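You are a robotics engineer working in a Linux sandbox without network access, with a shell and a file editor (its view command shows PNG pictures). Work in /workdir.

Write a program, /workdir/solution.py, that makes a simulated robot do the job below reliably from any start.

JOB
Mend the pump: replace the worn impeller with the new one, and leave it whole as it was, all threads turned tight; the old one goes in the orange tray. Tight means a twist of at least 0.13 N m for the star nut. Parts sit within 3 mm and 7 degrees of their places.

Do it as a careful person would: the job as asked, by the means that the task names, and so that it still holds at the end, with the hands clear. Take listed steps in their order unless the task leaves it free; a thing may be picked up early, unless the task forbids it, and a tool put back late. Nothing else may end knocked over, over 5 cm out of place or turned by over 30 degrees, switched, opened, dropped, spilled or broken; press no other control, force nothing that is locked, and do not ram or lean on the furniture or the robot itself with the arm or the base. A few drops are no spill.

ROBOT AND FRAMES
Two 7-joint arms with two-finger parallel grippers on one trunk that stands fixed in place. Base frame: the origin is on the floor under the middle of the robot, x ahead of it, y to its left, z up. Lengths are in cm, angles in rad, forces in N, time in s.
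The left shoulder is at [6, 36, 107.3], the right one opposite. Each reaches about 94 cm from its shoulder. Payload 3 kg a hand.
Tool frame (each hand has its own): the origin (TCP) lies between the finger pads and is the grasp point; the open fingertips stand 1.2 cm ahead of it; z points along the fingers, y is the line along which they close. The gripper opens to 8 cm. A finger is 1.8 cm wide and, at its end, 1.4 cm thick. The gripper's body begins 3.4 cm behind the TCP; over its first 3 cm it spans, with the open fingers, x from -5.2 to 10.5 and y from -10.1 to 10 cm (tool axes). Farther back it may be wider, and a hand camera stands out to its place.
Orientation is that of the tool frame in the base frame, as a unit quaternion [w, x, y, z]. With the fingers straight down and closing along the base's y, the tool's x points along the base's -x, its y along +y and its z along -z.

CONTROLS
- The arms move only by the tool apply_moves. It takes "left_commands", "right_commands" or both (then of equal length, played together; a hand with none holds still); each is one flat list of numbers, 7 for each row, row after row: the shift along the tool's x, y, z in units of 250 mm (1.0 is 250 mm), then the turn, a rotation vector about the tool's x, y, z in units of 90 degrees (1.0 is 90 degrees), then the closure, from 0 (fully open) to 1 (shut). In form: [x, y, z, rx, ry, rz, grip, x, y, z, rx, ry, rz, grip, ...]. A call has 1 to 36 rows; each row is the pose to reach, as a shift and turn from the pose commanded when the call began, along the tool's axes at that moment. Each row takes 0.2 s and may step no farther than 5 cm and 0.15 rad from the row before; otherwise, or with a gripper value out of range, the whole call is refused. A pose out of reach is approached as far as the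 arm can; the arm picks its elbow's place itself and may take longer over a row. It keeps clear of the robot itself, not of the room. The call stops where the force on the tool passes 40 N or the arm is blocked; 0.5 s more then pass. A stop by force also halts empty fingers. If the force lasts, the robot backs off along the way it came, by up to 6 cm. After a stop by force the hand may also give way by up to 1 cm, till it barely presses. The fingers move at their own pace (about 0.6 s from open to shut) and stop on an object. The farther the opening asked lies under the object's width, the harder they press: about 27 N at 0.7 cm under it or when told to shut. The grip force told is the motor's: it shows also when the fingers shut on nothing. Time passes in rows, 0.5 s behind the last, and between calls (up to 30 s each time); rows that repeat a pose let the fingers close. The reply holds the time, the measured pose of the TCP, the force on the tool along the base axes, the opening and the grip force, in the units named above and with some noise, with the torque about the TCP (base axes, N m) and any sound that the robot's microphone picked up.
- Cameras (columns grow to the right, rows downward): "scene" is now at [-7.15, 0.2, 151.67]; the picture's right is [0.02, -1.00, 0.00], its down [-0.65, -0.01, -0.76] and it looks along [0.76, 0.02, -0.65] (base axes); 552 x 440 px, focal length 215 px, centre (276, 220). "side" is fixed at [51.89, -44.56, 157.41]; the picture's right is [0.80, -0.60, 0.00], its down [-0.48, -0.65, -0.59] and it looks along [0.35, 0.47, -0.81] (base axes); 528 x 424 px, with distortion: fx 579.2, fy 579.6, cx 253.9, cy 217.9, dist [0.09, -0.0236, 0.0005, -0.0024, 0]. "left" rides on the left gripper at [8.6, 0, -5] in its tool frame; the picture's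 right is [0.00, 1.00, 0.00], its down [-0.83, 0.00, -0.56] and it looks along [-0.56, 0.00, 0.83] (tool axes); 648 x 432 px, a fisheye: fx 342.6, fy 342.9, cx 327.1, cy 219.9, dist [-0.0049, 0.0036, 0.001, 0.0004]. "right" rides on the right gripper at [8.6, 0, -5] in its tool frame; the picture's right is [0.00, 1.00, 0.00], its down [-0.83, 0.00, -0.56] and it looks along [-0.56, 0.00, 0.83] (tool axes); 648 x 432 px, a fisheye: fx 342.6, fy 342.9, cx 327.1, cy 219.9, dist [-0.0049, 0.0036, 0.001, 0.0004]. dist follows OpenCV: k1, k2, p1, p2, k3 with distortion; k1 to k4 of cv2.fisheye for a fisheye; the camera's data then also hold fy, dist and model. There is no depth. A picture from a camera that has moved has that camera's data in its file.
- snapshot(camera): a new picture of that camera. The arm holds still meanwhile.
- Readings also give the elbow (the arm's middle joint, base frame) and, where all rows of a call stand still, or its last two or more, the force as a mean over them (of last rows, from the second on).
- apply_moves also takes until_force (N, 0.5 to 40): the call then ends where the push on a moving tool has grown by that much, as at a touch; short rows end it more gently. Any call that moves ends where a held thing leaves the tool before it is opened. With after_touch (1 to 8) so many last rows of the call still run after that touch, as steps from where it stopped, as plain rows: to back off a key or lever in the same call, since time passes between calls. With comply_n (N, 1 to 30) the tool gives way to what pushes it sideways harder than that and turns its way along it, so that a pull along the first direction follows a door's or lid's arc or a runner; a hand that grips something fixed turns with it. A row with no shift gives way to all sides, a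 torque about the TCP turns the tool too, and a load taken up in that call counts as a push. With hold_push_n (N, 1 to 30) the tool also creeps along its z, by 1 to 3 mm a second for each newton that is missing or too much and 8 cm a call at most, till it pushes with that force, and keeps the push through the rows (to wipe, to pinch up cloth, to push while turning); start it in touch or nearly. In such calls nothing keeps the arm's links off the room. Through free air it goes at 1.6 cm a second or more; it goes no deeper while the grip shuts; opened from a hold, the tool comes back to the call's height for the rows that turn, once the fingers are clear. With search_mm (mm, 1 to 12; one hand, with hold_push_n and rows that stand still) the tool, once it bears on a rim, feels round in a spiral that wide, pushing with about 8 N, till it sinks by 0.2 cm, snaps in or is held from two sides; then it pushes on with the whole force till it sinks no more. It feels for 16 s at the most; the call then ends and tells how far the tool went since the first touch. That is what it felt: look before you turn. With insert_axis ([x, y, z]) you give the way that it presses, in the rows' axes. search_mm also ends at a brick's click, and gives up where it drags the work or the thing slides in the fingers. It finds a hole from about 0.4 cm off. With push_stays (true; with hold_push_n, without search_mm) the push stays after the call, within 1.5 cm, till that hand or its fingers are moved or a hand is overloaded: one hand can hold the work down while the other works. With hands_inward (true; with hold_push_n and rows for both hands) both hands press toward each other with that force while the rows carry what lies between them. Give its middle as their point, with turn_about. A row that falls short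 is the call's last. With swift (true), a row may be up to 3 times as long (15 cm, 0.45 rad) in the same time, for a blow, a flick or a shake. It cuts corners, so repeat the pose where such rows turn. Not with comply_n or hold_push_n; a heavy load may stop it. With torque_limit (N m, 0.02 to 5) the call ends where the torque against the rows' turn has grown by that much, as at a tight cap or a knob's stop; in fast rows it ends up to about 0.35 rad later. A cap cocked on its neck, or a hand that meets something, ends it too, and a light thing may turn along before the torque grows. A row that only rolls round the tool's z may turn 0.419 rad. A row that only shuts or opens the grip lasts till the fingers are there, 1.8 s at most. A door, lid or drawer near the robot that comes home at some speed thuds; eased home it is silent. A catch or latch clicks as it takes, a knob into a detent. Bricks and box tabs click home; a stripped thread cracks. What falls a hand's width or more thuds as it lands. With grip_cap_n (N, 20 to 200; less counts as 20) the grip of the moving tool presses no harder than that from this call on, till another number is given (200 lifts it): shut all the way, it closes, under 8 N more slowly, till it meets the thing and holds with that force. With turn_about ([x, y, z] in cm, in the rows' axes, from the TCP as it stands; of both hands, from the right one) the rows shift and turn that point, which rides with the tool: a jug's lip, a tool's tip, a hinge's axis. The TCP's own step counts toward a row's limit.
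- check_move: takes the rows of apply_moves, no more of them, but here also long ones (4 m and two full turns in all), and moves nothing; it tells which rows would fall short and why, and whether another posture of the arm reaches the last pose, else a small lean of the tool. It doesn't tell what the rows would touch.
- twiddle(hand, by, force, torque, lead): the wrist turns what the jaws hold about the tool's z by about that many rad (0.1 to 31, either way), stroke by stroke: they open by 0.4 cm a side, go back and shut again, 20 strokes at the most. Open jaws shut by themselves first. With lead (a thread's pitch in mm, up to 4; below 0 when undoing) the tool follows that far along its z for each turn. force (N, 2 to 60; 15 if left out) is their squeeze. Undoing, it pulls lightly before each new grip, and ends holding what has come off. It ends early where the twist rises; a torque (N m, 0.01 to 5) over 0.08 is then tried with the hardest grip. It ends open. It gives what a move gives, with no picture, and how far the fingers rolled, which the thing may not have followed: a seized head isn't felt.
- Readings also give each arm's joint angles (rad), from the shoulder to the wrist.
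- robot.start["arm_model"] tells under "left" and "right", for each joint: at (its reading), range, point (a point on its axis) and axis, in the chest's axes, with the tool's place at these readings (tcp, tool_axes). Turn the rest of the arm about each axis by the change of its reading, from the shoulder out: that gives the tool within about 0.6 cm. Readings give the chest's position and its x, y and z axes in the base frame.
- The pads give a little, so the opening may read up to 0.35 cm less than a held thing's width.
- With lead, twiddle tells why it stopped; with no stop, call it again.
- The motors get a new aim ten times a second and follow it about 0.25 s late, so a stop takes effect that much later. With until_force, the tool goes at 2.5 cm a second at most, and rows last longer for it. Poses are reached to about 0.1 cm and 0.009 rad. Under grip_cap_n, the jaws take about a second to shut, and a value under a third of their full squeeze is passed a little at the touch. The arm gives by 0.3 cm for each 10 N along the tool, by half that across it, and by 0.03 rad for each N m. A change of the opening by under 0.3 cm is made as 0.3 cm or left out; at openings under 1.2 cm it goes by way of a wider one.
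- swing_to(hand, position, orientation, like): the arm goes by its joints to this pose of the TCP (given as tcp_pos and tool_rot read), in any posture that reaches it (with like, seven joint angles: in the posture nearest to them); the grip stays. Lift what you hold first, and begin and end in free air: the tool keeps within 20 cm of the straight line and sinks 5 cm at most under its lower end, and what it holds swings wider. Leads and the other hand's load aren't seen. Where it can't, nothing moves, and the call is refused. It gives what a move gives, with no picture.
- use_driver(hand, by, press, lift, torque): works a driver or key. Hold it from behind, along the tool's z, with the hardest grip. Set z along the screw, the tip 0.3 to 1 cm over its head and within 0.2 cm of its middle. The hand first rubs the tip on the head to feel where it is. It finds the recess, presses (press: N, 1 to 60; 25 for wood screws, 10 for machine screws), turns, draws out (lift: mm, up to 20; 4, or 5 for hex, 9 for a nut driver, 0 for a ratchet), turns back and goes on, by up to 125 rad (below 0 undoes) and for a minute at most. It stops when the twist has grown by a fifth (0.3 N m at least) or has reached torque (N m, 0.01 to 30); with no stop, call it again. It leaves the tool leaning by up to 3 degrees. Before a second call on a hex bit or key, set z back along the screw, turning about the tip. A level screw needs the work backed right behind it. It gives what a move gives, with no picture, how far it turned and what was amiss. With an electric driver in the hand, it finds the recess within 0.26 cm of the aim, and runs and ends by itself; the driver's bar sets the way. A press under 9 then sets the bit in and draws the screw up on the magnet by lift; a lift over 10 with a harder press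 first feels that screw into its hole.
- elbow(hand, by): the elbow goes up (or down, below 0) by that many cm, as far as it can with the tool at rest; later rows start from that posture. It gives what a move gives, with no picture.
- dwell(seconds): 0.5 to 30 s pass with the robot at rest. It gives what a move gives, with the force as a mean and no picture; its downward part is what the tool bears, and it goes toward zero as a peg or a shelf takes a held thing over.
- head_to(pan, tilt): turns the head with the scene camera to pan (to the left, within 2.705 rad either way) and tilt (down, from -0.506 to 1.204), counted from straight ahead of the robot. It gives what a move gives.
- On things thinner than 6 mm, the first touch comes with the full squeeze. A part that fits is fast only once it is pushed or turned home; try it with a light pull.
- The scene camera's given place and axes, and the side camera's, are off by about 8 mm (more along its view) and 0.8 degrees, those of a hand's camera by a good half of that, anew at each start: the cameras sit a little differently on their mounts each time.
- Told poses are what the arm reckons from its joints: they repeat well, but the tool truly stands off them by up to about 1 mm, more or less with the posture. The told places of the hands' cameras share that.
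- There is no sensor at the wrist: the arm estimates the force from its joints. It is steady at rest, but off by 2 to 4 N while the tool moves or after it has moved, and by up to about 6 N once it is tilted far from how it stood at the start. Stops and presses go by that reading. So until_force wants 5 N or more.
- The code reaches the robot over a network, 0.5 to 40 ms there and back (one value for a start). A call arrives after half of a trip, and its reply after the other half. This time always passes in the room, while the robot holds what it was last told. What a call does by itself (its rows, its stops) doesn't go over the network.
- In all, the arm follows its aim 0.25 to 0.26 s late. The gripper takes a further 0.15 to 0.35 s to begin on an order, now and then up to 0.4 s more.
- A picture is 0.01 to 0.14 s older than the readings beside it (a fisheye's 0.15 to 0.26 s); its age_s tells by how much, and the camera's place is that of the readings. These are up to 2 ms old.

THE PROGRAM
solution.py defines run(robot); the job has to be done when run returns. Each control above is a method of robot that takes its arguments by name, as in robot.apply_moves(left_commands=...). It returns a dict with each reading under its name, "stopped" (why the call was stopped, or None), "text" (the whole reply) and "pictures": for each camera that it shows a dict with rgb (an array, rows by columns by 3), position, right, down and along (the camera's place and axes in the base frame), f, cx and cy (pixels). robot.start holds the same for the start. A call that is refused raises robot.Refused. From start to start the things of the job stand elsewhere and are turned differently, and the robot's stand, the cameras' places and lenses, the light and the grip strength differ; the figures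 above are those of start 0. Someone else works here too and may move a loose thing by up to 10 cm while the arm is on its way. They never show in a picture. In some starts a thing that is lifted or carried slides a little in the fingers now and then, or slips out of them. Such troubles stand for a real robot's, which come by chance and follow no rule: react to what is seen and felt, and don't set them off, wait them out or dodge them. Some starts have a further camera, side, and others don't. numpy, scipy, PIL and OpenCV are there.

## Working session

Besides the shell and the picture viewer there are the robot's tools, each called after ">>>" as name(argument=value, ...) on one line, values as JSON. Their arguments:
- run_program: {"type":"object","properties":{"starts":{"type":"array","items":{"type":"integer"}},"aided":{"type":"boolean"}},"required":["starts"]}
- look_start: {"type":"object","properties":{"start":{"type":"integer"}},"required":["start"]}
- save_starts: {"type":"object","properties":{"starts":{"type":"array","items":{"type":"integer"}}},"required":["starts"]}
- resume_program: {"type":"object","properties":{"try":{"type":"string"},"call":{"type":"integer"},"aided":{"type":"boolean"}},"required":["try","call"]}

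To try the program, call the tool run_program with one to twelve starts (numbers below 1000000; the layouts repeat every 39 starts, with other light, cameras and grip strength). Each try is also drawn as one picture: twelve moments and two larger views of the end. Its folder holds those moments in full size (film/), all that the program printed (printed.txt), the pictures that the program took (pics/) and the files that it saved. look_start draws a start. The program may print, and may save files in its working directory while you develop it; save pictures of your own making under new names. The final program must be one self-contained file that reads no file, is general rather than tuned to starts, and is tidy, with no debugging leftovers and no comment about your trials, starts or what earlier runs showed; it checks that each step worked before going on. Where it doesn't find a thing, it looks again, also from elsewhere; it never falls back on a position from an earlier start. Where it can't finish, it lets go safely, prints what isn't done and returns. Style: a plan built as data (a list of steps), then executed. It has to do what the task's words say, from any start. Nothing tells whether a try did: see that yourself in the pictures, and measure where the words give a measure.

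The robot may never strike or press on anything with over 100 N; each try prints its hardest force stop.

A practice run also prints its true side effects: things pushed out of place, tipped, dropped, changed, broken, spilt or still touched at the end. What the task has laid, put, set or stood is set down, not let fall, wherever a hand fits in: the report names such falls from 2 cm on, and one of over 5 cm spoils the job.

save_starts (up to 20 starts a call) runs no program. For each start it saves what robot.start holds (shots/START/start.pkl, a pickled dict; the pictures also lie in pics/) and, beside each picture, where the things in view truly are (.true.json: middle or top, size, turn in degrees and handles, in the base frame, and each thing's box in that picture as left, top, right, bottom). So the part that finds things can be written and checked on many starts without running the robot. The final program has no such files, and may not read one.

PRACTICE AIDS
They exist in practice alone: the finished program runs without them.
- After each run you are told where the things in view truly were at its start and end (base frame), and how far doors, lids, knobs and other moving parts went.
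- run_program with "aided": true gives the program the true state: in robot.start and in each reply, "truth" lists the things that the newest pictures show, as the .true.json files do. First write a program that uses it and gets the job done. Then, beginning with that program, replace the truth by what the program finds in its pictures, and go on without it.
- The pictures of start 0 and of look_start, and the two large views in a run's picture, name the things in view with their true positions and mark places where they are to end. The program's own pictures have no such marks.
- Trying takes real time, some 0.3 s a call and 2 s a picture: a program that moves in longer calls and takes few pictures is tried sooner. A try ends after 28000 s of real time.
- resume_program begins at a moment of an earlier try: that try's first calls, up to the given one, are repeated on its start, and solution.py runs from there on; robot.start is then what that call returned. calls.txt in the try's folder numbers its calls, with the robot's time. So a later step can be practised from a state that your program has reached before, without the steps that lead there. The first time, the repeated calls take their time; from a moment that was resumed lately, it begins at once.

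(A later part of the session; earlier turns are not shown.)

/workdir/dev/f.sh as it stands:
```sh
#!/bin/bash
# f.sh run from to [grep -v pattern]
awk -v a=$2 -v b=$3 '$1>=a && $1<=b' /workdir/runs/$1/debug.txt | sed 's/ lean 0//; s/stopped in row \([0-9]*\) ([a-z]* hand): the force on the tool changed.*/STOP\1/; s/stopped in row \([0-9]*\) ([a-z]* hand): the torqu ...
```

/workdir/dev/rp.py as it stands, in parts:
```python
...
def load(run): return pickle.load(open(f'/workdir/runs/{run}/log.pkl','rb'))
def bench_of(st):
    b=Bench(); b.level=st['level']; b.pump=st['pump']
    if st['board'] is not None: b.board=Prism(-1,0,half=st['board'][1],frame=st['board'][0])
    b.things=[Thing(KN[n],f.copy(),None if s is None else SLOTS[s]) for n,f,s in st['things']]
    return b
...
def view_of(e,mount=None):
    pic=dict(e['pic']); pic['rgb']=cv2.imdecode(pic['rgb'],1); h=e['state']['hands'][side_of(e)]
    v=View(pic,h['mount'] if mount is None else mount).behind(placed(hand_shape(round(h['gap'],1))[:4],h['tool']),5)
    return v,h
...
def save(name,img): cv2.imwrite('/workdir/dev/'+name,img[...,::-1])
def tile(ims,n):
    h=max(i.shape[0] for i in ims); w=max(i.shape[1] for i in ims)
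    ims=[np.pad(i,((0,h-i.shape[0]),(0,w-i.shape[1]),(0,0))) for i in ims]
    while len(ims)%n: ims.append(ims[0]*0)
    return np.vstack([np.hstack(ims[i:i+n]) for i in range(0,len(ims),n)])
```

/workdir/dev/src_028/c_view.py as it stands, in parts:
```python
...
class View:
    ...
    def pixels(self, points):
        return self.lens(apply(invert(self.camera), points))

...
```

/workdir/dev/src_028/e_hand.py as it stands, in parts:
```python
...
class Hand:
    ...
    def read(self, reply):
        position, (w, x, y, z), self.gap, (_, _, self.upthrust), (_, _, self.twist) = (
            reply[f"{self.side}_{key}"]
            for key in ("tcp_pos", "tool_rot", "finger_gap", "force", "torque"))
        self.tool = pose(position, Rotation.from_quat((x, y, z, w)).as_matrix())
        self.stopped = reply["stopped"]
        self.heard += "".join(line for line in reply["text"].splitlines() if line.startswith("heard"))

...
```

>>> run_program(starts=[232,233,234,235,236,237,238,239,240,241,242,243])

```text
start 232: the program ran to its end; ended at 1170 s after 490 calls; force stops 0; side effects: none; picture: runs/028_start232/film.png
truly, at the start (base frame, cm): new impeller middle [68.6, -7.8, 76.1], turned -25.0 degrees; pump housing middle [76.5, 6.0, 82.0], turned -90.0 degrees; star nut middle [81.2, 6.0, 83.1], turned -90.0 degrees; star nut middle [74.6, 9.4, 83.1], turned -90.0 degrees; star nut middle [74.6, 2.6, 83.1], turned -90.0 degrees; pump scrap top [81.5, -13.5, 75.5], turned -90.0 degrees; orange tray middle [81.5, -13.5, 76.3], turned -90.0 degrees
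truly, at the end (base frame, cm): new impeller middle [77.1, 6.0, 80.7], turned 14.0 degrees; pump housing middle [76.6, 6.0, 82.0], turned -91.0 degrees; impeller keeper middle [77.1, 6.0, 82.4], turned -93.0 degrees; star nut middle [81.3, 5.9, 83.1], turned -66.0 degrees; star nut middle [74.7, 9.4, 83.1], turned -65.0 degrees; star nut middle [74.6, 2.6, 83.1], turned 52.0 degrees; worn impeller middle [79.9, -11.1, 76.5], turned -178.0 degrees; pump scrap top [81.5, -13.5, 75.5], turned -90.0 degrees
end t=1170 real=2611 cpu=109 rss=203

start 233: the program ran to its end; ended at 1196 s after 521 calls; force stops 0; side effects: none; picture: runs/028_start233/film.png
truly, at the start (base frame, cm): new impeller middle [74.6, 11.4, 76.1], turned 148.0 degrees; pump housing middle [76.5, 21.0, 82.0], turned -90.0 degrees; star nut middle [81.2, 21.0, 83.1], turned -90.0 degrees; star nut middle [74.6, 24.4, 83.1], turned -90.0 degrees; star nut middle [74.6, 17.5, 83.1], turned -90.0 degrees; pump scrap top [81.5, 1.5, 75.5], turned -90.0 degrees; orange tray middle [81.5, 1.5, 76.3], turned -90.0 degrees; drain pump motor middle [77.1, 21.0, 79.2], turned -90.0 degrees; pump job board middle [74.5, 21.0, 75.5], turned -90.0 degrees
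truly, at the end (base frame, cm): new impeller middle [77.1, 21.0, 80.7], turned -171.0 degrees; pump housing middle [76.6, 21.0, 82.0], turned -91.0 degrees; impeller keeper middle [77.1, 21.0, 82.4], turned -98.0 degrees; star nut middle [81.3, 20.9, 83.1], turned -48.0 degrees; star nut middle [74.7, 24.5, 83.1], turned -70.0 degrees; star nut middle [74.6, 17.6, 83.1], turned 60.0 degrees; worn impeller middle [80.4, 1.2, 76.5], turned -108.0 degrees; pump scrap top [81.5, 1.5, 75.5], turned -90.0 degrees
622 put on the housing   trouble: the housing is not as it should be
end t=1196 real=2557 cpu=116 rss=193

start 234: the program ran to its end; ended at 1217 s after 505 calls; force stops 0; side effects: none; picture: runs/028_start234/film.png
truly, at the start (base frame, cm): new impeller middle [79.4, 12.8, 76.1], turned -102.0 degrees; pump housing middle [76.5, 1.0, 82.0], turned -90.0 degrees; star nut middle [81.2, 1.0, 83.1], turned -90.0 degrees; star nut middle [74.6, 4.4, 83.1], turned -90.0 degrees; star nut middle [74.6, -2.4, 83.1], turned -90.0 degrees; pump scrap top [81.5, -18.5, 75.5], turned -90.0 degrees; drain pump motor middle [77.1, 1.0, 79.2], turned -90.0 degrees; pump job board middle [74.5, 1.0, 75.5], turned -90.0 degrees
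truly, at the end (base frame, cm): new impeller middle [76.9, 0.9, 80.7], turned -106.0 degrees; pump housing middle [76.5, 0.9, 82.0], turned -91.0 degrees; impeller keeper middle [76.9, 0.9, 82.4], turned -92.0 degrees; star nut middle [81.1, 0.9, 83.1], turned -91.0 degrees; star nut middle [74.6, 4.4, 83.1], turned -86.0 degrees; star nut middle [74.5, -2.5, 83.1], turned 65.0 degrees; worn impeller middle [81.7, -18.6, 76.5], turned -81.0 degrees; pump scrap top [81.4, -18.6, 75.5], turned -90.0 degrees
end t=1217 real=2660 cpu=113 rss=205

start 235: the program ran to its end; ended at 1188 s after 502 calls; force stops 0; side effects: none; picture: runs/028_start235/film.png
truly, at the start (base frame, cm): new impeller middle [67.6, -1.9, 76.1], turned 120.0 degrees; pump housing middle [76.5, 16.0, 82.0], turned -90.0 degrees; star nut middle [81.2, 16.0, 83.1], turned -90.0 degrees; star nut middle [74.6, 19.4, 83.1], turned -90.0 degrees; star nut middle [74.6, 12.5, 83.1], turned -90.0 degrees; pump scrap top [83.2, 3.1, 75.5], turned -97.0 degrees; drain pump motor middle [77.1, 16.0, 79.2], turned -90.0 degrees; pump job board middle [74.5, 16.0, 75.5], turned -90.0 degrees; orange tray middle [83.2, 3.1, 76.3], turned -97.0 degrees
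truly, at the end (base frame, cm): new impeller middle [77.0, 15.9, 80.7], turned 150.0 degrees; pump housing middle [76.5, 15.9, 82.0], turned -91.0 degrees; impeller keeper middle [77.0, 15.9, 82.4], turned -101.0 degrees; star nut middle [81.2, 15.9, 83.1], turned -31.0 degrees; star nut middle [74.6, 19.4, 83.1], turned -65.0 degrees; star nut middle [74.5, 12.5, 83.1], turned 64.0 degrees; worn impeller middle [82.3, 5.2, 76.5], turned -110.0 degrees; pump scrap top [83.2, 3.0, 75.5], turned -97.0 degrees
553 put on the new impeller   trouble: the new impeller is not as it should be
end t=1188 real=2647 cpu=115 rss=206

start 236: the program ran to its end; ended at 1216 s after 546 calls; force stops 0; side effects: none; picture: runs/028_start236/film.png
truly, at the start (base frame, cm): new impeller middle [67.3, -1.2, 76.1], turned -179.0 degrees; pump housing middle [76.5, 11.0, 82.0], turned -90.0 degrees; impeller keeper middle [77.0, 11.0, 82.4], turned -90.0 degrees; star nut middle [81.2, 11.0, 83.1], turned -90.0 degrees; star nut middle [74.6, 14.4, 83.1], turned -90.0 degrees; star nut middle [74.6, 7.6, 83.1], turned -90.0 degrees; pump scrap top [81.7, -4.3, 75.5], turned -55.0 degrees; orange tray middle [81.7, -4.3, 76.3], turned -55.0 degrees; drain pump motor middle [77.1, 11.0, 79.2], turned -90.0 degrees; pump job board middle [74.5, 11.0, 75.5], turned -90.0 degrees
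truly, at the end (base frame, cm): new impeller middle [77.1, 11.0, 80.7], turned -149.0 degrees; pump housing middle [76.7, 11.0, 82.0], turned -91.0 degrees; impeller keeper middle [77.1, 11.0, 82.4], turned -93.0 degrees; star nut middle [81.3, 10.9, 83.1], turned -57.0 degrees; star nut middle [74.7, 14.5, 83.1], turned -49.0 degrees; star nut middle [74.6, 7.6, 83.1], turned 64.0 degrees; worn impeller middle [80.9, -5.1, 76.5], turned -98.0 degrees; pump scrap top [81.8, -4.3, 75.5], turned -55.0 degrees
end t=1216 real=2643 cpu=107 rss=205

start 237: the program ran to its end; ended at 938 s after 403 calls; force stops 0; side effects: none; picture: runs/028_start237/film.png
truly, at the start (base frame, cm): new impeller middle [68.7, 10.6, 76.1], turned -138.0 degrees; pump housing middle [81.5, 11.0, 82.0], turned -90.0 degrees; impeller keeper middle [82.0, 11.0, 82.4], turned -90.0 degrees; star nut middle [86.2, 11.0, 83.1], turned -90.0 degrees; star nut middle [79.6, 14.4, 83.1], turned -90.0 degrees; star nut middle [79.6, 7.6, 83.1], turned -90.0 degrees; pump scrap top [85.8, -1.5, 75.5], turned -67.0 degrees; orange tray middle [85.8, -1.5, 76.3], turned -67.0 degrees; drain pump motor middle [82.1, 11.0, 79.2], turned -90.0 degrees; pump job board middle [79.5, 11.0, 75.5], turned -90.0 degrees
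truly, at the end (base frame, cm): new impeller middle [70.9, 31.2, 76.1], turned -121.0 degrees; pump housing middle [79.2, 15.9, 80.4], turned -150.0 degrees; impeller keeper middle [69.4, 22.4, 75.8], turned -80.0 degrees; star nut middle [75.4, 26.8, 75.8], turned -3.0 degrees; star nut middle [69.4, 17.8, 75.8], turned -102.0 degrees; star nut middle [73.9, 20.8, 75.8], turned 56.0 degrees; worn impeller middle [84.6, -1.9, 76.5], turned -177.0 degrees; pump scrap top [85.8, -1.5, 75.5], turned -67.0 degrees
488 take off the housing   trouble: the housing has slipped out of the fingers
547 put the worn impeller in the tray   trouble: the worn impeller is not as it should be
611 put on the new impeller   trouble: the pump does not look as it should
658 put on the new impeller   trouble: the pump does not look as it should
708 put on the new impeller   trouble: the pump does not look as it should
755 put on the new impeller   trouble: the pump does not look as it should
804 put on the new impeller   trouble: the pump does not look as it should
833 put on the new impeller   trouble: the new impeller is not as it should be
861 put on the new impeller   trouble: the pump does not look as it should
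911 put on the new impeller   trouble: the pump does not look as it should
911 put on the new impeller Not done: put on the new impeller; press on the keeper; put on the housing; screw on star nut 1; screw on star nut 2; screw on star nut 3; go over star nut 1 again; go over star nut 2 again; go over star nut 3 again; check the work
end t=938 real=2094 cpu=118 rss=191

start 238: the program ran to its end; ended at 1182 s after 537 calls; force stops 0; side effects: none; picture: runs/028_start238/film.png
truly, at the start (base frame, cm): new impeller middle [68.0, -3.1, 76.1], turned -144.0 degrees; pump housing middle [76.5, 11.0, 82.0], turned -90.0 degrees; impeller keeper middle [77.0, 11.0, 82.4], turned -90.0 degrees; star nut middle [81.2, 11.0, 83.1], turned -90.0 degrees; star nut middle [74.6, 14.4, 83.1], turned -90.0 degrees; star nut middle [74.6, 7.6, 83.1], turned -90.0 degrees; pump scrap top [82.8, -3.3, 75.5], turned 45.0 degrees; drain pump motor middle [77.1, 11.0, 79.2], turned -90.0 degrees; pump job board middle [74.5, 11.0, 75.5], turned -90.0 degrees
truly, at the end (base frame, cm): new impeller middle [77.0, 11.0, 80.7], turned -112.0 degrees; pump housing middle [76.6, 11.0, 82.0], turned -91.0 degrees; impeller keeper middle [77.0, 11.0, 82.4], turned -93.0 degrees; star nut middle [81.2, 11.0, 83.1], turned -52.0 degrees; star nut middle [74.7, 14.5, 83.1], turned -64.0 degrees; star nut middle [74.6, 7.6, 83.1], turned 60.0 degrees; worn impeller middle [81.8, -2.5, 76.5], turned -118.0 degrees; pump scrap top [82.8, -3.3, 75.5], turned 45.0 degrees
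end t=1182 real=2642 cpu=102 rss=192

start 239: the program ran to its end; ended at 1160 s after 495 calls; force stops 0; side effects: none; picture: runs/028_start239/film.png
truly, at the start (base frame, cm): new impeller middle [68.6, 12.3, 76.1], turned -88.0 degrees; pump housing middle [81.5, 21.0, 82.0], turned -90.0 degrees; impeller keeper middle [82.0, 21.0, 82.4], turned -90.0 degrees; star nut middle [86.2, 21.0, 83.1], turned -90.0 degrees; star nut middle [79.6, 24.4, 83.1], turned -90.0 degrees; star nut middle [79.6, 17.6, 83.1], turned -90.0 degrees; pump scrap top [87.3, 6.3, 75.5], turned -127.0 degrees; orange tray middle [87.3, 6.3, 76.3], turned -127.0 degrees
truly, at the end (base frame, cm): new impeller middle [82.1, 20.9, 80.7], turned -70.0 degrees; pump housing middle [81.6, 20.9, 82.0], turned -91.0 degrees; impeller keeper middle [82.1, 20.9, 82.4], turned -86.0 degrees; star nut middle [86.3, 20.9, 83.1], turned -102.0 degrees; star nut middle [79.7, 24.4, 83.1], turned -54.0 degrees; star nut middle [79.6, 17.5, 83.1], turned 56.0 degrees; worn impeller middle [86.6, 7.1, 76.5], turned -108.0 degrees; pump scrap top [87.4, 6.3, 75.5], turned -128.0 degrees
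end t=1160 real=2528 cpu=107 rss=204

start 240: the program ran to its end; ended at 1155 s after 488 calls; force stops 0; side effects: none; picture: runs/028_start240/film.png
truly, at the start (base frame, cm): new impeller middle [68.1, -1.9, 76.1], turned 69.0 degrees; pump housing middle [76.5, 11.0, 82.0], turned -90.0 degrees; impeller keeper middle [77.0, 11.0, 82.4], turned -90.0 degrees; star nut middle [81.2, 11.0, 83.1], turned -90.0 degrees; star nut middle [74.6, 14.4, 83.1], turned -90.0 degrees; star nut middle [74.6, 7.5, 83.1], turned -90.0 degrees; pump scrap top [82.0, -2.1, 75.5], turned -103.0 degrees; drain pump motor middle [77.1, 11.0, 79.2], turned -90.0 degrees; pump job board middle [74.5, 11.0, 75.5], turned -90.0 degrees; orange tray middle [82.0, -2.1, 76.3], turned -103.0 degrees
truly, at the end (base frame, cm): new impeller middle [77.0, 11.0, 80.7], turned 80.0 degrees; pump housing middle [76.5, 11.0, 82.0], turned -91.0 degrees; impeller keeper middle [77.0, 11.0, 82.4], turned -96.0 degrees; star nut middle [81.2, 11.0, 83.1], turned -41.0 degrees; star nut middle [74.6, 14.5, 83.1], turned -67.0 degrees; star nut middle [74.5, 7.6, 83.1], turned 49.0 degrees; worn impeller middle [82.0, -1.9, 76.5], turned -107.0 degrees; pump scrap top [82.0, -2.1, 75.5], turned -103.0 degrees
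end t=1155 real=2514 cpu=109 rss=205

start 241: the program ran to its end; ended at 1170 s after 521 calls; force stops 0; side effects: none; picture: runs/028_start241/film.png
truly, at the start (base frame, cm): new impeller middle [71.2, 2.3, 76.1], turned 99.0 degrees; pump housing middle [76.5, 11.0, 82.0], turned -90.0 degrees; star nut middle [81.2, 11.0, 83.1], turned -90.0 degrees; star nut middle [74.6, 14.4, 83.1], turned -90.0 degrees; star nut middle [74.6, 7.5, 83.1], turned -90.0 degrees; pump scrap top [81.5, -8.5, 75.5], turned -90.0 degrees; orange tray middle [81.5, -8.5, 76.3], turned -90.0 degrees; drain pump motor middle [77.1, 11.0, 79.2], turned -90.0 degrees; pump job board middle [74.5, 11.0, 75.5], turned -90.0 degrees
truly, at the end (base frame, cm): new impeller middle [77.1, 11.0, 80.7], turned 170.0 degrees; pump housing middle [76.6, 10.9, 82.0], turned -91.0 degrees; impeller keeper middle [77.1, 10.9, 82.4], turned -96.0 degrees; star nut middle [81.3, 10.9, 83.1], turned -56.0 degrees; star nut middle [74.7, 14.4, 83.1], turned -96.0 degrees; star nut middle [74.6, 7.5, 83.1], turned 67.0 degrees; worn impeller middle [80.4, -6.2, 76.5], turned -74.0 degrees; pump scrap top [81.6, -8.5, 75.5], turned -90.0 degrees
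end t=1170 real=2669 cpu=109 rss=202

start 242: the program ran to its end; ended at 1159 s after 486 calls; force stops 0; side effects: none; picture: runs/028_start242/film.png
truly, at the start (base frame, cm): new impeller middle [69.6, -9.4, 76.1], turned 117.0 degrees; pump housing middle [76.5, 11.0, 82.0], turned -90.0 degrees; star nut middle [81.2, 11.0, 83.1], turned -90.0 degrees; star nut middle [74.6, 14.4, 83.1], turned -90.0 degrees; star nut middle [74.6, 7.6, 83.1], turned -90.0 degrees; pump scrap top [81.5, -8.5, 75.5], turned -90.0 degrees; drain pump motor middle [77.1, 11.0, 79.2], turned -90.0 degrees; pump job board middle [74.5, 11.0, 75.5], turned -90.0 degrees
truly, at the end (base frame, cm): new impeller middle [77.0, 11.0, 80.7], turned 153.0 degrees; pump housing middle [76.6, 11.1, 82.0], turned -91.0 degrees; impeller keeper middle [77.0, 11.0, 82.4], turned -98.0 degrees; star nut middle [81.2, 11.0, 83.1], turned -43.0 degrees; star nut middle [74.6, 14.5, 83.1], turned -58.0 degrees; star nut middle [74.5, 7.6, 83.1], turned 41.0 degrees; worn impeller middle [80.2, -6.2, 76.5], turned -132.0 degrees; pump scrap top [81.5, -8.5, 75.5], turned -90.0 degrees
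end t=1159 real=2504 cpu=112 rss=204

start 243: the program ran to its end; ended at 1159 s after 512 calls; force stops 0; side effects: none; picture: runs/028_start243/film.png
truly, at the start (base frame, cm): new impeller middle [70.0, -4.3, 76.1], turned 160.0 degrees; pump housing middle [76.5, 16.0, 82.0], turned -90.0 degrees; star nut middle [81.2, 16.0, 83.1], turned -90.0 degrees; star nut middle [74.6, 19.4, 83.1], turned -90.0 degrees; star nut middle [74.6, 12.5, 83.1], turned -90.0 degrees; pump scrap top [83.1, 3.6, 75.5], turned -19.0 degrees; drain pump motor middle [77.1, 16.0, 79.2], turned -90.0 degrees; pump job board middle [74.5, 16.0, 75.5], turned -90.0 degrees
truly, at the end (base frame, cm): new impeller middle [77.0, 16.0, 80.7], turned -170.0 degrees; pump housing middle [76.6, 16.0, 82.0], turned -91.0 degrees; impeller keeper middle [77.0, 16.0, 82.4], turned -95.0 degrees; star nut middle [81.2, 15.9, 83.1], turned -47.0 degrees; star nut middle [74.6, 19.5, 83.1], turned -70.0 degrees; star nut middle [74.6, 12.6, 83.1], turned 58.0 degrees; worn impeller middle [81.0, 4.2, 76.5], turned -59.0 degrees; pump scrap top [83.1, 3.6, 75.5], turned -19.0 degrees
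end t=1159 real=2469 cpu=107 rss=205
```

```bash
cd /workdir; for r in runs/028_*; do echo $r $(grep "bears a twist" $r/debug.txt | awk '{print $8}'); done; dev/f.sh 028_start237 465 620 " pic |went since|fit refit" 170
```

```text
runs/028_start232 0.40 0.24 0.32 0.46 0.46 0.34
runs/028_start233 0.30 0.30 0.36 0.35 0.31 0.27
runs/028_start234 0.48 0.44 0.46 0.61 0.43 0.60
runs/028_start235 0.24 0.23 0.27 0.20 0.26 0.28
runs/028_start236 0.34 0.42 0.40 0.21 0.46 0.35
runs/028_start237
runs/028_start238 0.28 0.25 0.28 0.26 0.38 0.32
runs/028_start239 0.24 0.56 0.45 0.54 0.29 0.36
runs/028_start240 0.30 0.25 0.34 0.31 0.30 0.56
runs/028_start241 0.18 0.22 0.30 0.18 0.20 0.29
runs/028_start242 0.32 0.35 0.42 0.43 0.34 0.30
runs/028_start243 0.27 0.21 0.25 0.38 0.27 0.25
  466.0   158 l n1 [75.62, 26.96, 76.9] yaw -10 lean 22 gap 2.97 F [0.2, -0.1, -1.6]  
  467.4   159 l n4 [75.57, 26.97, 80.89] yaw -10 lean 22 gap 2.97 F [-0.7, -0.9, 0.0]  
  467.4     things oran(86,-2) new (69,11) star(70,18) star(74,21) star(76,27)
  467.4     fit <genexpr> [-0.057, 0.001, -0.0, 0.0] [0.74]
  467.4     fit <genexpr> [-0.057, 0.001, -0.0, 0.0] [0.74]
  467.4 ## take off the housing
  469.3   161 l n3 [75.61, 26.9, 83.29] yaw -10 lean 22 gap 2.97 F [-2.2, -0.7, -0.4]  
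  471.6   162 l n9 [82.12, 11.12, 88.17] yaw -0 lean 11 gap 3.85 F [-0.2, -0.3, 0.4]  
  472.4   163 l n1 [82.11, 11.12, 88.17] yaw -0 lean 11 gap 3.85 F [-0.2, -0.3, 0.4]  
  472.4     things oran(86,-2) new (69,11) star(76,27) star(70,18) star(74,21)
  472.4     fit in_its_slot [-0.003, -0.001, 0.001, 0.0] [0.79]
  475.7   165 l n3 [82.2, 11.13, 88.09] yaw -0 lean 11 gap 3.85 F [-0.8, 0.4, 0.1]  
  477.9   166 l n8 [82.14, 11.07, 84.18] yaw 0 lean 11 gap 3.85 F [-1.2, 0.6, 0.2] UF8 
  479.0   167 l n3 [82.17, 11.08, 84.15] yaw 0 lean 11 gap 3.85 F [-1.4, 0.3, -0.3]  
  480.1   168 l n1 [82.17, 11.09, 84.14] yaw 0 lean 11 gap 2.9 F [-1.1, -0.3, 0.0]  
  481.5   169 l n4 [82.18, 11.1, 85.07] yaw 0 lean 11 gap 2.9 F [-0.3, -0.1, -0.9] UF14 
  484.4   170 l n12 [82.16, 11.1, 88.54] yaw 0 lean 11 gap 2.9 F [-0.5, 0.9, -0.7] UF14 
  485.5   171 l n3 [82.17, 11.1, 88.54] yaw 0 lean 11 gap 2.9 F [-0.5, 0.9, -0.8]  
  488.3   172 l n20 [79.86, 19.35, 88.44] yaw -0 lean 11 gap 0.0 F [-0.7, -0.8, -0.5]  stopped in row 10 (left hand): the held thing left the tool; the commanded pose is 
  488.3 ##   trouble: the housing has slipped out of the fingers
  490.6   173 l n9 [76.97, 11.12, 105.99] yaw 0 gap 7.94 F [0.2, -1.2, -0.7]  
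  491.4   174 l n1 [76.97, 11.12, 105.99] yaw 0 gap 7.94 F [0.2, -1.2, -0.7]  
  494.5   176 l n9 [81.36, 9.69, 89.14] yaw 31 gap 7.94 F [-0.2, -0.7, 0.4]  
  500.9   178 l n18 [82.56, 13.27, 89.18] yaw -68 gap 7.94 F [-0.1, -0.6, -0.6]  
  500.9     things oran(86,-2) new (69,11) star(70,18) star(76,27) star(74,21)
  506.1   180 l n18 [81.66, 13.52, 89.12] yaw -168 gap 7.94 F [-1.2, 1.1, -0.6]  
  506.1     things oran(86,-2) hous(77,15) new (69,11) star(70,18) star(76,27) star(74,21)
  506.1 ## pull off the keeper
  512.1   182 l n20 [82.11, 11.38, 87.71] yaw -33 lean 10 gap 2.24 F [0.5, 0.0, -0.5]  
  513.7   183 l n5 [82.19, 11.08, 87.5] yaw -20 lean 11 gap 2.24 F [-0.9, -0.6, 0.9]  
  514.4   184 l n1 [82.19, 11.08, 87.51] yaw -20 lean 11 gap 2.24 F [-0.9, -0.6, 0.9]  
  514.4     things oran(86,-2) hous(85,16) new (69,11) star(70,18) star(76,27) star(74,21)
  514.4     fit in_its_slot [-0.004, 0.009, -0.013, -0.0] [0.98]
  517.4   186 l n3 [82.18, 10.95, 87.49] yaw -20 lean 11 gap 2.24 F [-0.7, 0.4, 0.0]  
  519.7   187 l n9 [82.22, 11.06, 83.46] yaw -20 lean 11 gap 2.24 F [-0.2, 0.2, 0.0] UF8 
  520.8   188 l n3 [82.2, 11.05, 83.44] yaw -20 lean 11 gap 2.24 F [0.0, 0.1, 0.1]  
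  521.8   189 l n1 [82.22, 11.07, 83.45] yaw -20 lean 11 gap 1.29 F [-0.2, 0.1, 0.7]  
  523.1   190 l n4 [82.19, 11.06, 84.42] yaw -20 lean 11 gap 1.29 F [-2.0, 1.0, 0.0] UF14  heard: pop
  524.0   191 l n2 [82.19, 11.07, 84.84] yaw -20 lean 11 gap 1.29 F [-2.0, 0.4, -0.5] UF14 
  525.2   192 l n3 [82.19, 11.07, 84.84] yaw -20 lean 11 gap 1.29 F [-2.0, 0.3, -0.5]  
  530.1   193 l n20 [69.55, 22.43, 85.35] yaw -10 lean 11 gap 1.29 F [-2.1, -0.5, 0.4]  
  532.3   194 l n8 [69.6, 22.48, 79.85] yaw -10 lean 11 gap 1.29 F [-0.9, -1.0, 0.0]  
  532.3     fit measure_load [-0.013, -0.005, -0.042, 0.0, -0.0, -0.0] [0.44]
  534.2   196 l n3 [69.52, 22.37, 79.89] yaw -10 lean 11 gap 1.29 F [-0.3, -0.5, 0.4]  
  535.9   197 l n6 [69.58, 22.44, 77.45] yaw -10 lean 11 gap 1.29 F [-0.2, -0.8, 1.3] UF6 
  538.2   198 l n11 [69.58, 22.48, 76.82] yaw -10 lean 11 gap 1.29 F [-1.0, 0.7, 1.4] UF6 STOP9
  539.6   199 l n1 [69.58, 22.46, 76.82] yaw -10 lean 11 gap 2.17 F [-0.9, -0.5, -0.7]  
  540.9   200 l n4 [69.59, 22.52, 80.81] yaw -10 lean 11 gap 2.17 F [-0.5, -0.4, 0.0]  
  540.9     things oran(86,-2) hous(85,16) new (69,11) keep(70,22) star(70,18) star(76,27) star(74,21)
  540.9     fit <genexpr> [-0.008, 0.008, -0.0, 0.0] [0.99]
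  540.9     fit <genexpr> [-0.008, 0.008, -0.0, 0.0] [0.99]
  540.9 ## put the worn impeller in the tray
  543.1   202 l n3 [69.58, 22.47, 82.21] yaw -10 lean 11 gap 2.17 F [-1.1, 0.2, 0.4]  
  546.0   203 l n12 [82.28, 11.12, 86.58] yaw -60 lean 22 gap 2.48 F [-0.3, -0.5, -1.0]  
  546.8   204 l n1 [82.28, 11.12, 86.58] yaw -60 lean 22 gap 2.48 F [-0.3, -0.5, -1.0]  
  546.8     things oran(86,-2) hous(85,16) new (69,11) keep(69,22) star(70,18) star(76,27) star(74,21)
  546.8 ##   trouble: the worn impeller is not as it should be
  555.0   206 l n15 [76.9, 11.08, 106.0] yaw -0 gap 8.01 F [0.5, -0.3, -0.7]  
  555.7   207 l n1 [76.91, 11.07, 105.99] yaw -0 gap 8.01 F [0.6, -0.3, -0.7]  
  558.7   209 l n10 [81.43, 9.73, 89.04] yaw 32 gap 8.01 F [-0.7, -1.0, -0.3]  
  558.7     things oran(86,-2) hous(80,19) new (69,11) keep(69,22) star(70,18) star(76,27) star(74,21)
  558.7     fit in_its_slot [-0.026, 0.008, -0.027, -0.0] [0.75]
  563.0   211 l n10 [82.16, 11.02, 86.62] yaw 60 lean 22 gap 2.48 F [0.9, -0.2, -0.7]  
  563.7   212 l n1 [82.16, 11.03, 86.6] yaw 60 lean 22 gap 2.48 F [1.0, -0.3, -0.7]  
  563.7     fit in_its_slot [-0.005, -0.001, -0.039, -0.0] [0.69]
  563.7     fit in_its_slot [-0.0, -0.001, -0.043, -0.0] [0.39]
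  563.7     fit in_its_slot [0.006, -0.004, 0.04, 0.0] [0.37]
  563.7     fit in_its_slot [0.007, -0.003, 0.009, -0.0] [0.26]
  563.7     fit in_its_slot [0.007, -0.005, -0.092, -0.0] [0.27]
  563.7     fit in_its_slot [0.007, -0.002, -0.056, -0.0] [0.22]
  563.7     fit in_its_slot [0.004, 0.0, -0.056, -0.0] [0.14]
  563.7     fit in_its_slot [0.005, -0.005, 0.037, 0.0] [0.14]
  563.7     fit in_its_slot [0.01, -0.008, 0.111, 0.0] [0.16]
  563.7     fit in_its_slot [-0.008, 0.003, 0.016, -0.0] [0.13]
  566.6   214 l n3 [82.22, 11.1, 86.5] yaw 60 lean 22 gap 2.48 F [-0.5, -0.8, -0.7]  
  568.7   215 l n8 [82.22, 11.08, 82.59] yaw 60 lean 22 gap 2.48 F [-1.7, 0.4, 0.8] UF8 
  569.9   216 l n3 [82.23, 11.07, 82.59] yaw 60 lean 22 gap 2.48 F [-0.1, -0.3, 0.5]  
  571.0   217 l n1 [82.18, 11.11, 82.52] yaw 60 lean 22 gap 1.54 F [-1.3, 1.0, 0.0]  
  572.3   218 l n4 [82.17, 11.11, 83.54] yaw 60 lean 22 gap 1.54 F [-0.9, -0.7, 0.5] UF14 
  574.5   219 l n8 [82.18, 11.08, 85.86] yaw 60 lean 22 gap 1.54 F [-0.9, -0.3, -2.0] UF14 
  575.6   220 l n3 [82.18, 11.09, 85.88] yaw 60 lean 22 gap 1.54 F [-0.9, -0.2, -2.0]  
  580.3   221 l n20 [84.67, -1.97, 83.58] yaw -20 lean 33 gap 1.54 F [-1.8, 0.5, -1.6]  
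  581.6   222 l n4 [84.65, -2.03, 81.76] yaw -20 lean 34 gap 1.54 F [-1.6, -0.2, -1.0]  
  581.6     fit measure_load [-0.1, -0.016, 0.006, -0.0, 0.006, 0.013] [0.75]
  581.6     fit <genexpr> [-0.011, -0.009, 0.0, -0.009] [0.25]
  581.6     fit <genexpr> [0.011, 0.007, 0.0, -0.005] [0.24]
  581.6     fit <genexpr> [-0.147, -0.05, -0.0, -0.013] [0.29]
  581.6     fit <genexpr> [-0.01, 0.009, -0.0, -0.016] [0.25]
  581.6     fit <genexpr> [-0.131, -0.035, -0.0, -0.012] [0.36]
  581.6     fit <genexpr> [-0.006, 0.017, 0.0, -0.013] [0.24]
  581.6     fit <genexpr> [-0.099, -0.048, 0.0, -0.014] [0.35]
  581.6     fit <genexpr> [-0.037, 0.016, 0.0, -0.009] [0.2]
  581.6     fit <genexpr> [-0.037, 0.014, 0.0, 0.021] [0.33]
  581.6     fit <genexpr> [-0.213, -0.307, -0.0, -0.042] [0.32]
  581.6     fit <genexpr> [-0.056, -0.314, -0.0, -0.041] [0.27]
  581.6     fit <genexpr> [-0.268, -0.271, -0.0, -0.06] [0.55]
  581.6     fit <genexpr> [-0.019, 0.289, 0.0, -0.003] [0.24]
  581.6     fit <genexpr> [-0.26, -0.272, -0.0, -0.01] [0.57]
  581.6     fit <genexpr> [0.008, 0.416, -0.0, 0.007] [0.24]
  581.6     fit <genexpr> [-0.181, -0.089, -0.0, -0.009] [0.37]
  581.6     fit <genexpr> [0.251, -0.571, 0.0, -0.038] [0.23]
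  581.6     fit <genexpr> [-0.17, -0.196, -0.0, 0.01] [0.35]
  585.1   224 l n4 [84.58, -1.8, 81.85] yaw -30 lean 34 gap 1.54 F [-3.5, -0.9, -0.9]  
  586.9   225 l n6 [84.58, -1.75, 79.18] yaw -30 lean 33 gap 1.54 F [-1.9, 0.4, -0.9] UF6 
  589.2   226 l n10 [84.61, -1.78, 78.55] yaw -30 lean 33 gap 1.54 F [-1.3, 0.1, -1.1] UF6 STOP9
  590.4   227 l n1 [84.61, -1.78, 78.54] yaw -30 lean 33 gap 2.55 F [-1.3, 0.2, -1.3]  
  591.7   228 l n4 [84.6, -1.66, 82.57] yaw -30 lean 33 gap 2.55 F [-1.2, -0.9, -2.1]  
  591.7     things oran(86,-2) hous(80,19) new (69,11) worn(85,-2) keep(69,22) star(70,18) star(76,27) star(74,21)
  591.7 ## put on the new impeller
  596.3   230 l n12 [68.76, 10.54, 81.88] yaw -30 lean 11 gap 2.55 F [0.1, 0.0, -0.8]  
  596.3     things oran(86,-2) hous(80,19) new (69,11) worn(85,-2) keep(69,22) star(70,18) star(74,21) star(76,27)
  596.3     fit <genexpr> [-0.069, 0.003, -0.0, -0.0] [0.83]
  596.3     fit <genexpr> [-0.069, 0.003, -0.0, -0.0] [0.83]
  598.8   232 l n4 [68.85, 10.67, 82.0] yaw -20 lean 11 gap 2.55 F [0.0, -0.7, 0.0]  
  601.1   233 l n9 [68.84, 10.69, 77.86] yaw -20 lean 11 gap 2.55 F [-0.3, 0.7, -0.3] UF8 
  602.2   234 l n3 [68.83, 10.7, 77.99] yaw -20 lean 11 gap 2.55 F [-1.1, -0.5, -1.0]  
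  603.2   235 l n1 [68.83, 10.7, 78.03] yaw -20 lean 11 gap 1.54 F [-0.8, -0.5, -0.7]  
  604.5   236 l n4 [68.82, 10.69, 79.45] yaw -20 lean 11 gap 1.54 F [-1.2, -1.5, 0.0]  
  609.5   237 l n20 [82.26, 11.04, 86.14] yaw 0 lean 11 gap 1.54 F [-0.3, 0.5, 0.0]  
  610.6   238 l n3 [82.13, 11.08, 86.08] yaw 0 lean 11 gap 1.54 F [-0.7, -0.6, -0.6]  
  610.6     fit measure_load [-0.072, -0.015, -0.011, -0.001, 0.002, 0.012] [0.81]
  610.6     things oran(86,-2) hous(80,19) worn(85,-2) keep(69,22) star(74,21) star(76,27) star(70,18)
  610.6 ##   trouble: the pump does not look as it should
```

View /workdir/runs/028_start237/film.png

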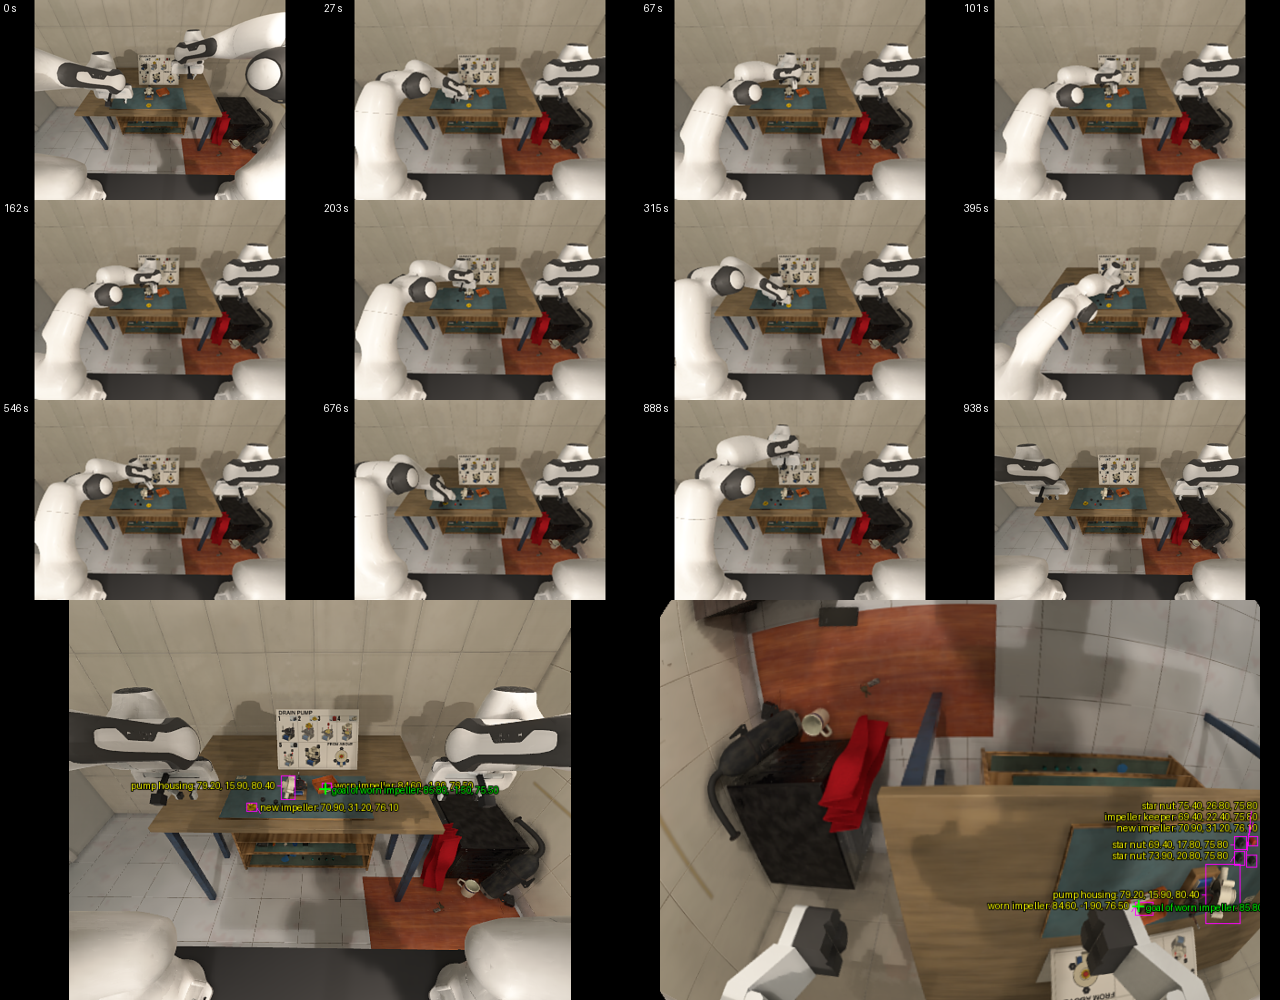

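```bash
cd /workdir; cat > dev/t34.py <<'E'
exec(open('/workdir/dev/rp.py').read())
L=load('028_start237')['log']
ims=[]
for n in (175,177,179,181,205,239):
    e=L[n-1]; v,h=view_of(e); b=bench_of(e['state'])
    c=np.clip((v.pixels(np.array([80.5,13.5,80.]))).astype(int),(150,130),(498,302))
    img=v.rgb[c[1]-130:c[1]+130,c[0]-150:c[0]+150]
    ims.append(cv2.resize(np.clip(img*1.2,0,255).astype(np.uint8),None,fx=1.4,fy=1.4,interpolation=cv2.INTER_CUBIC))
save('v.png',tile(ims,3))
E
python3 dev/t34.py
```

```text
(no output)
```

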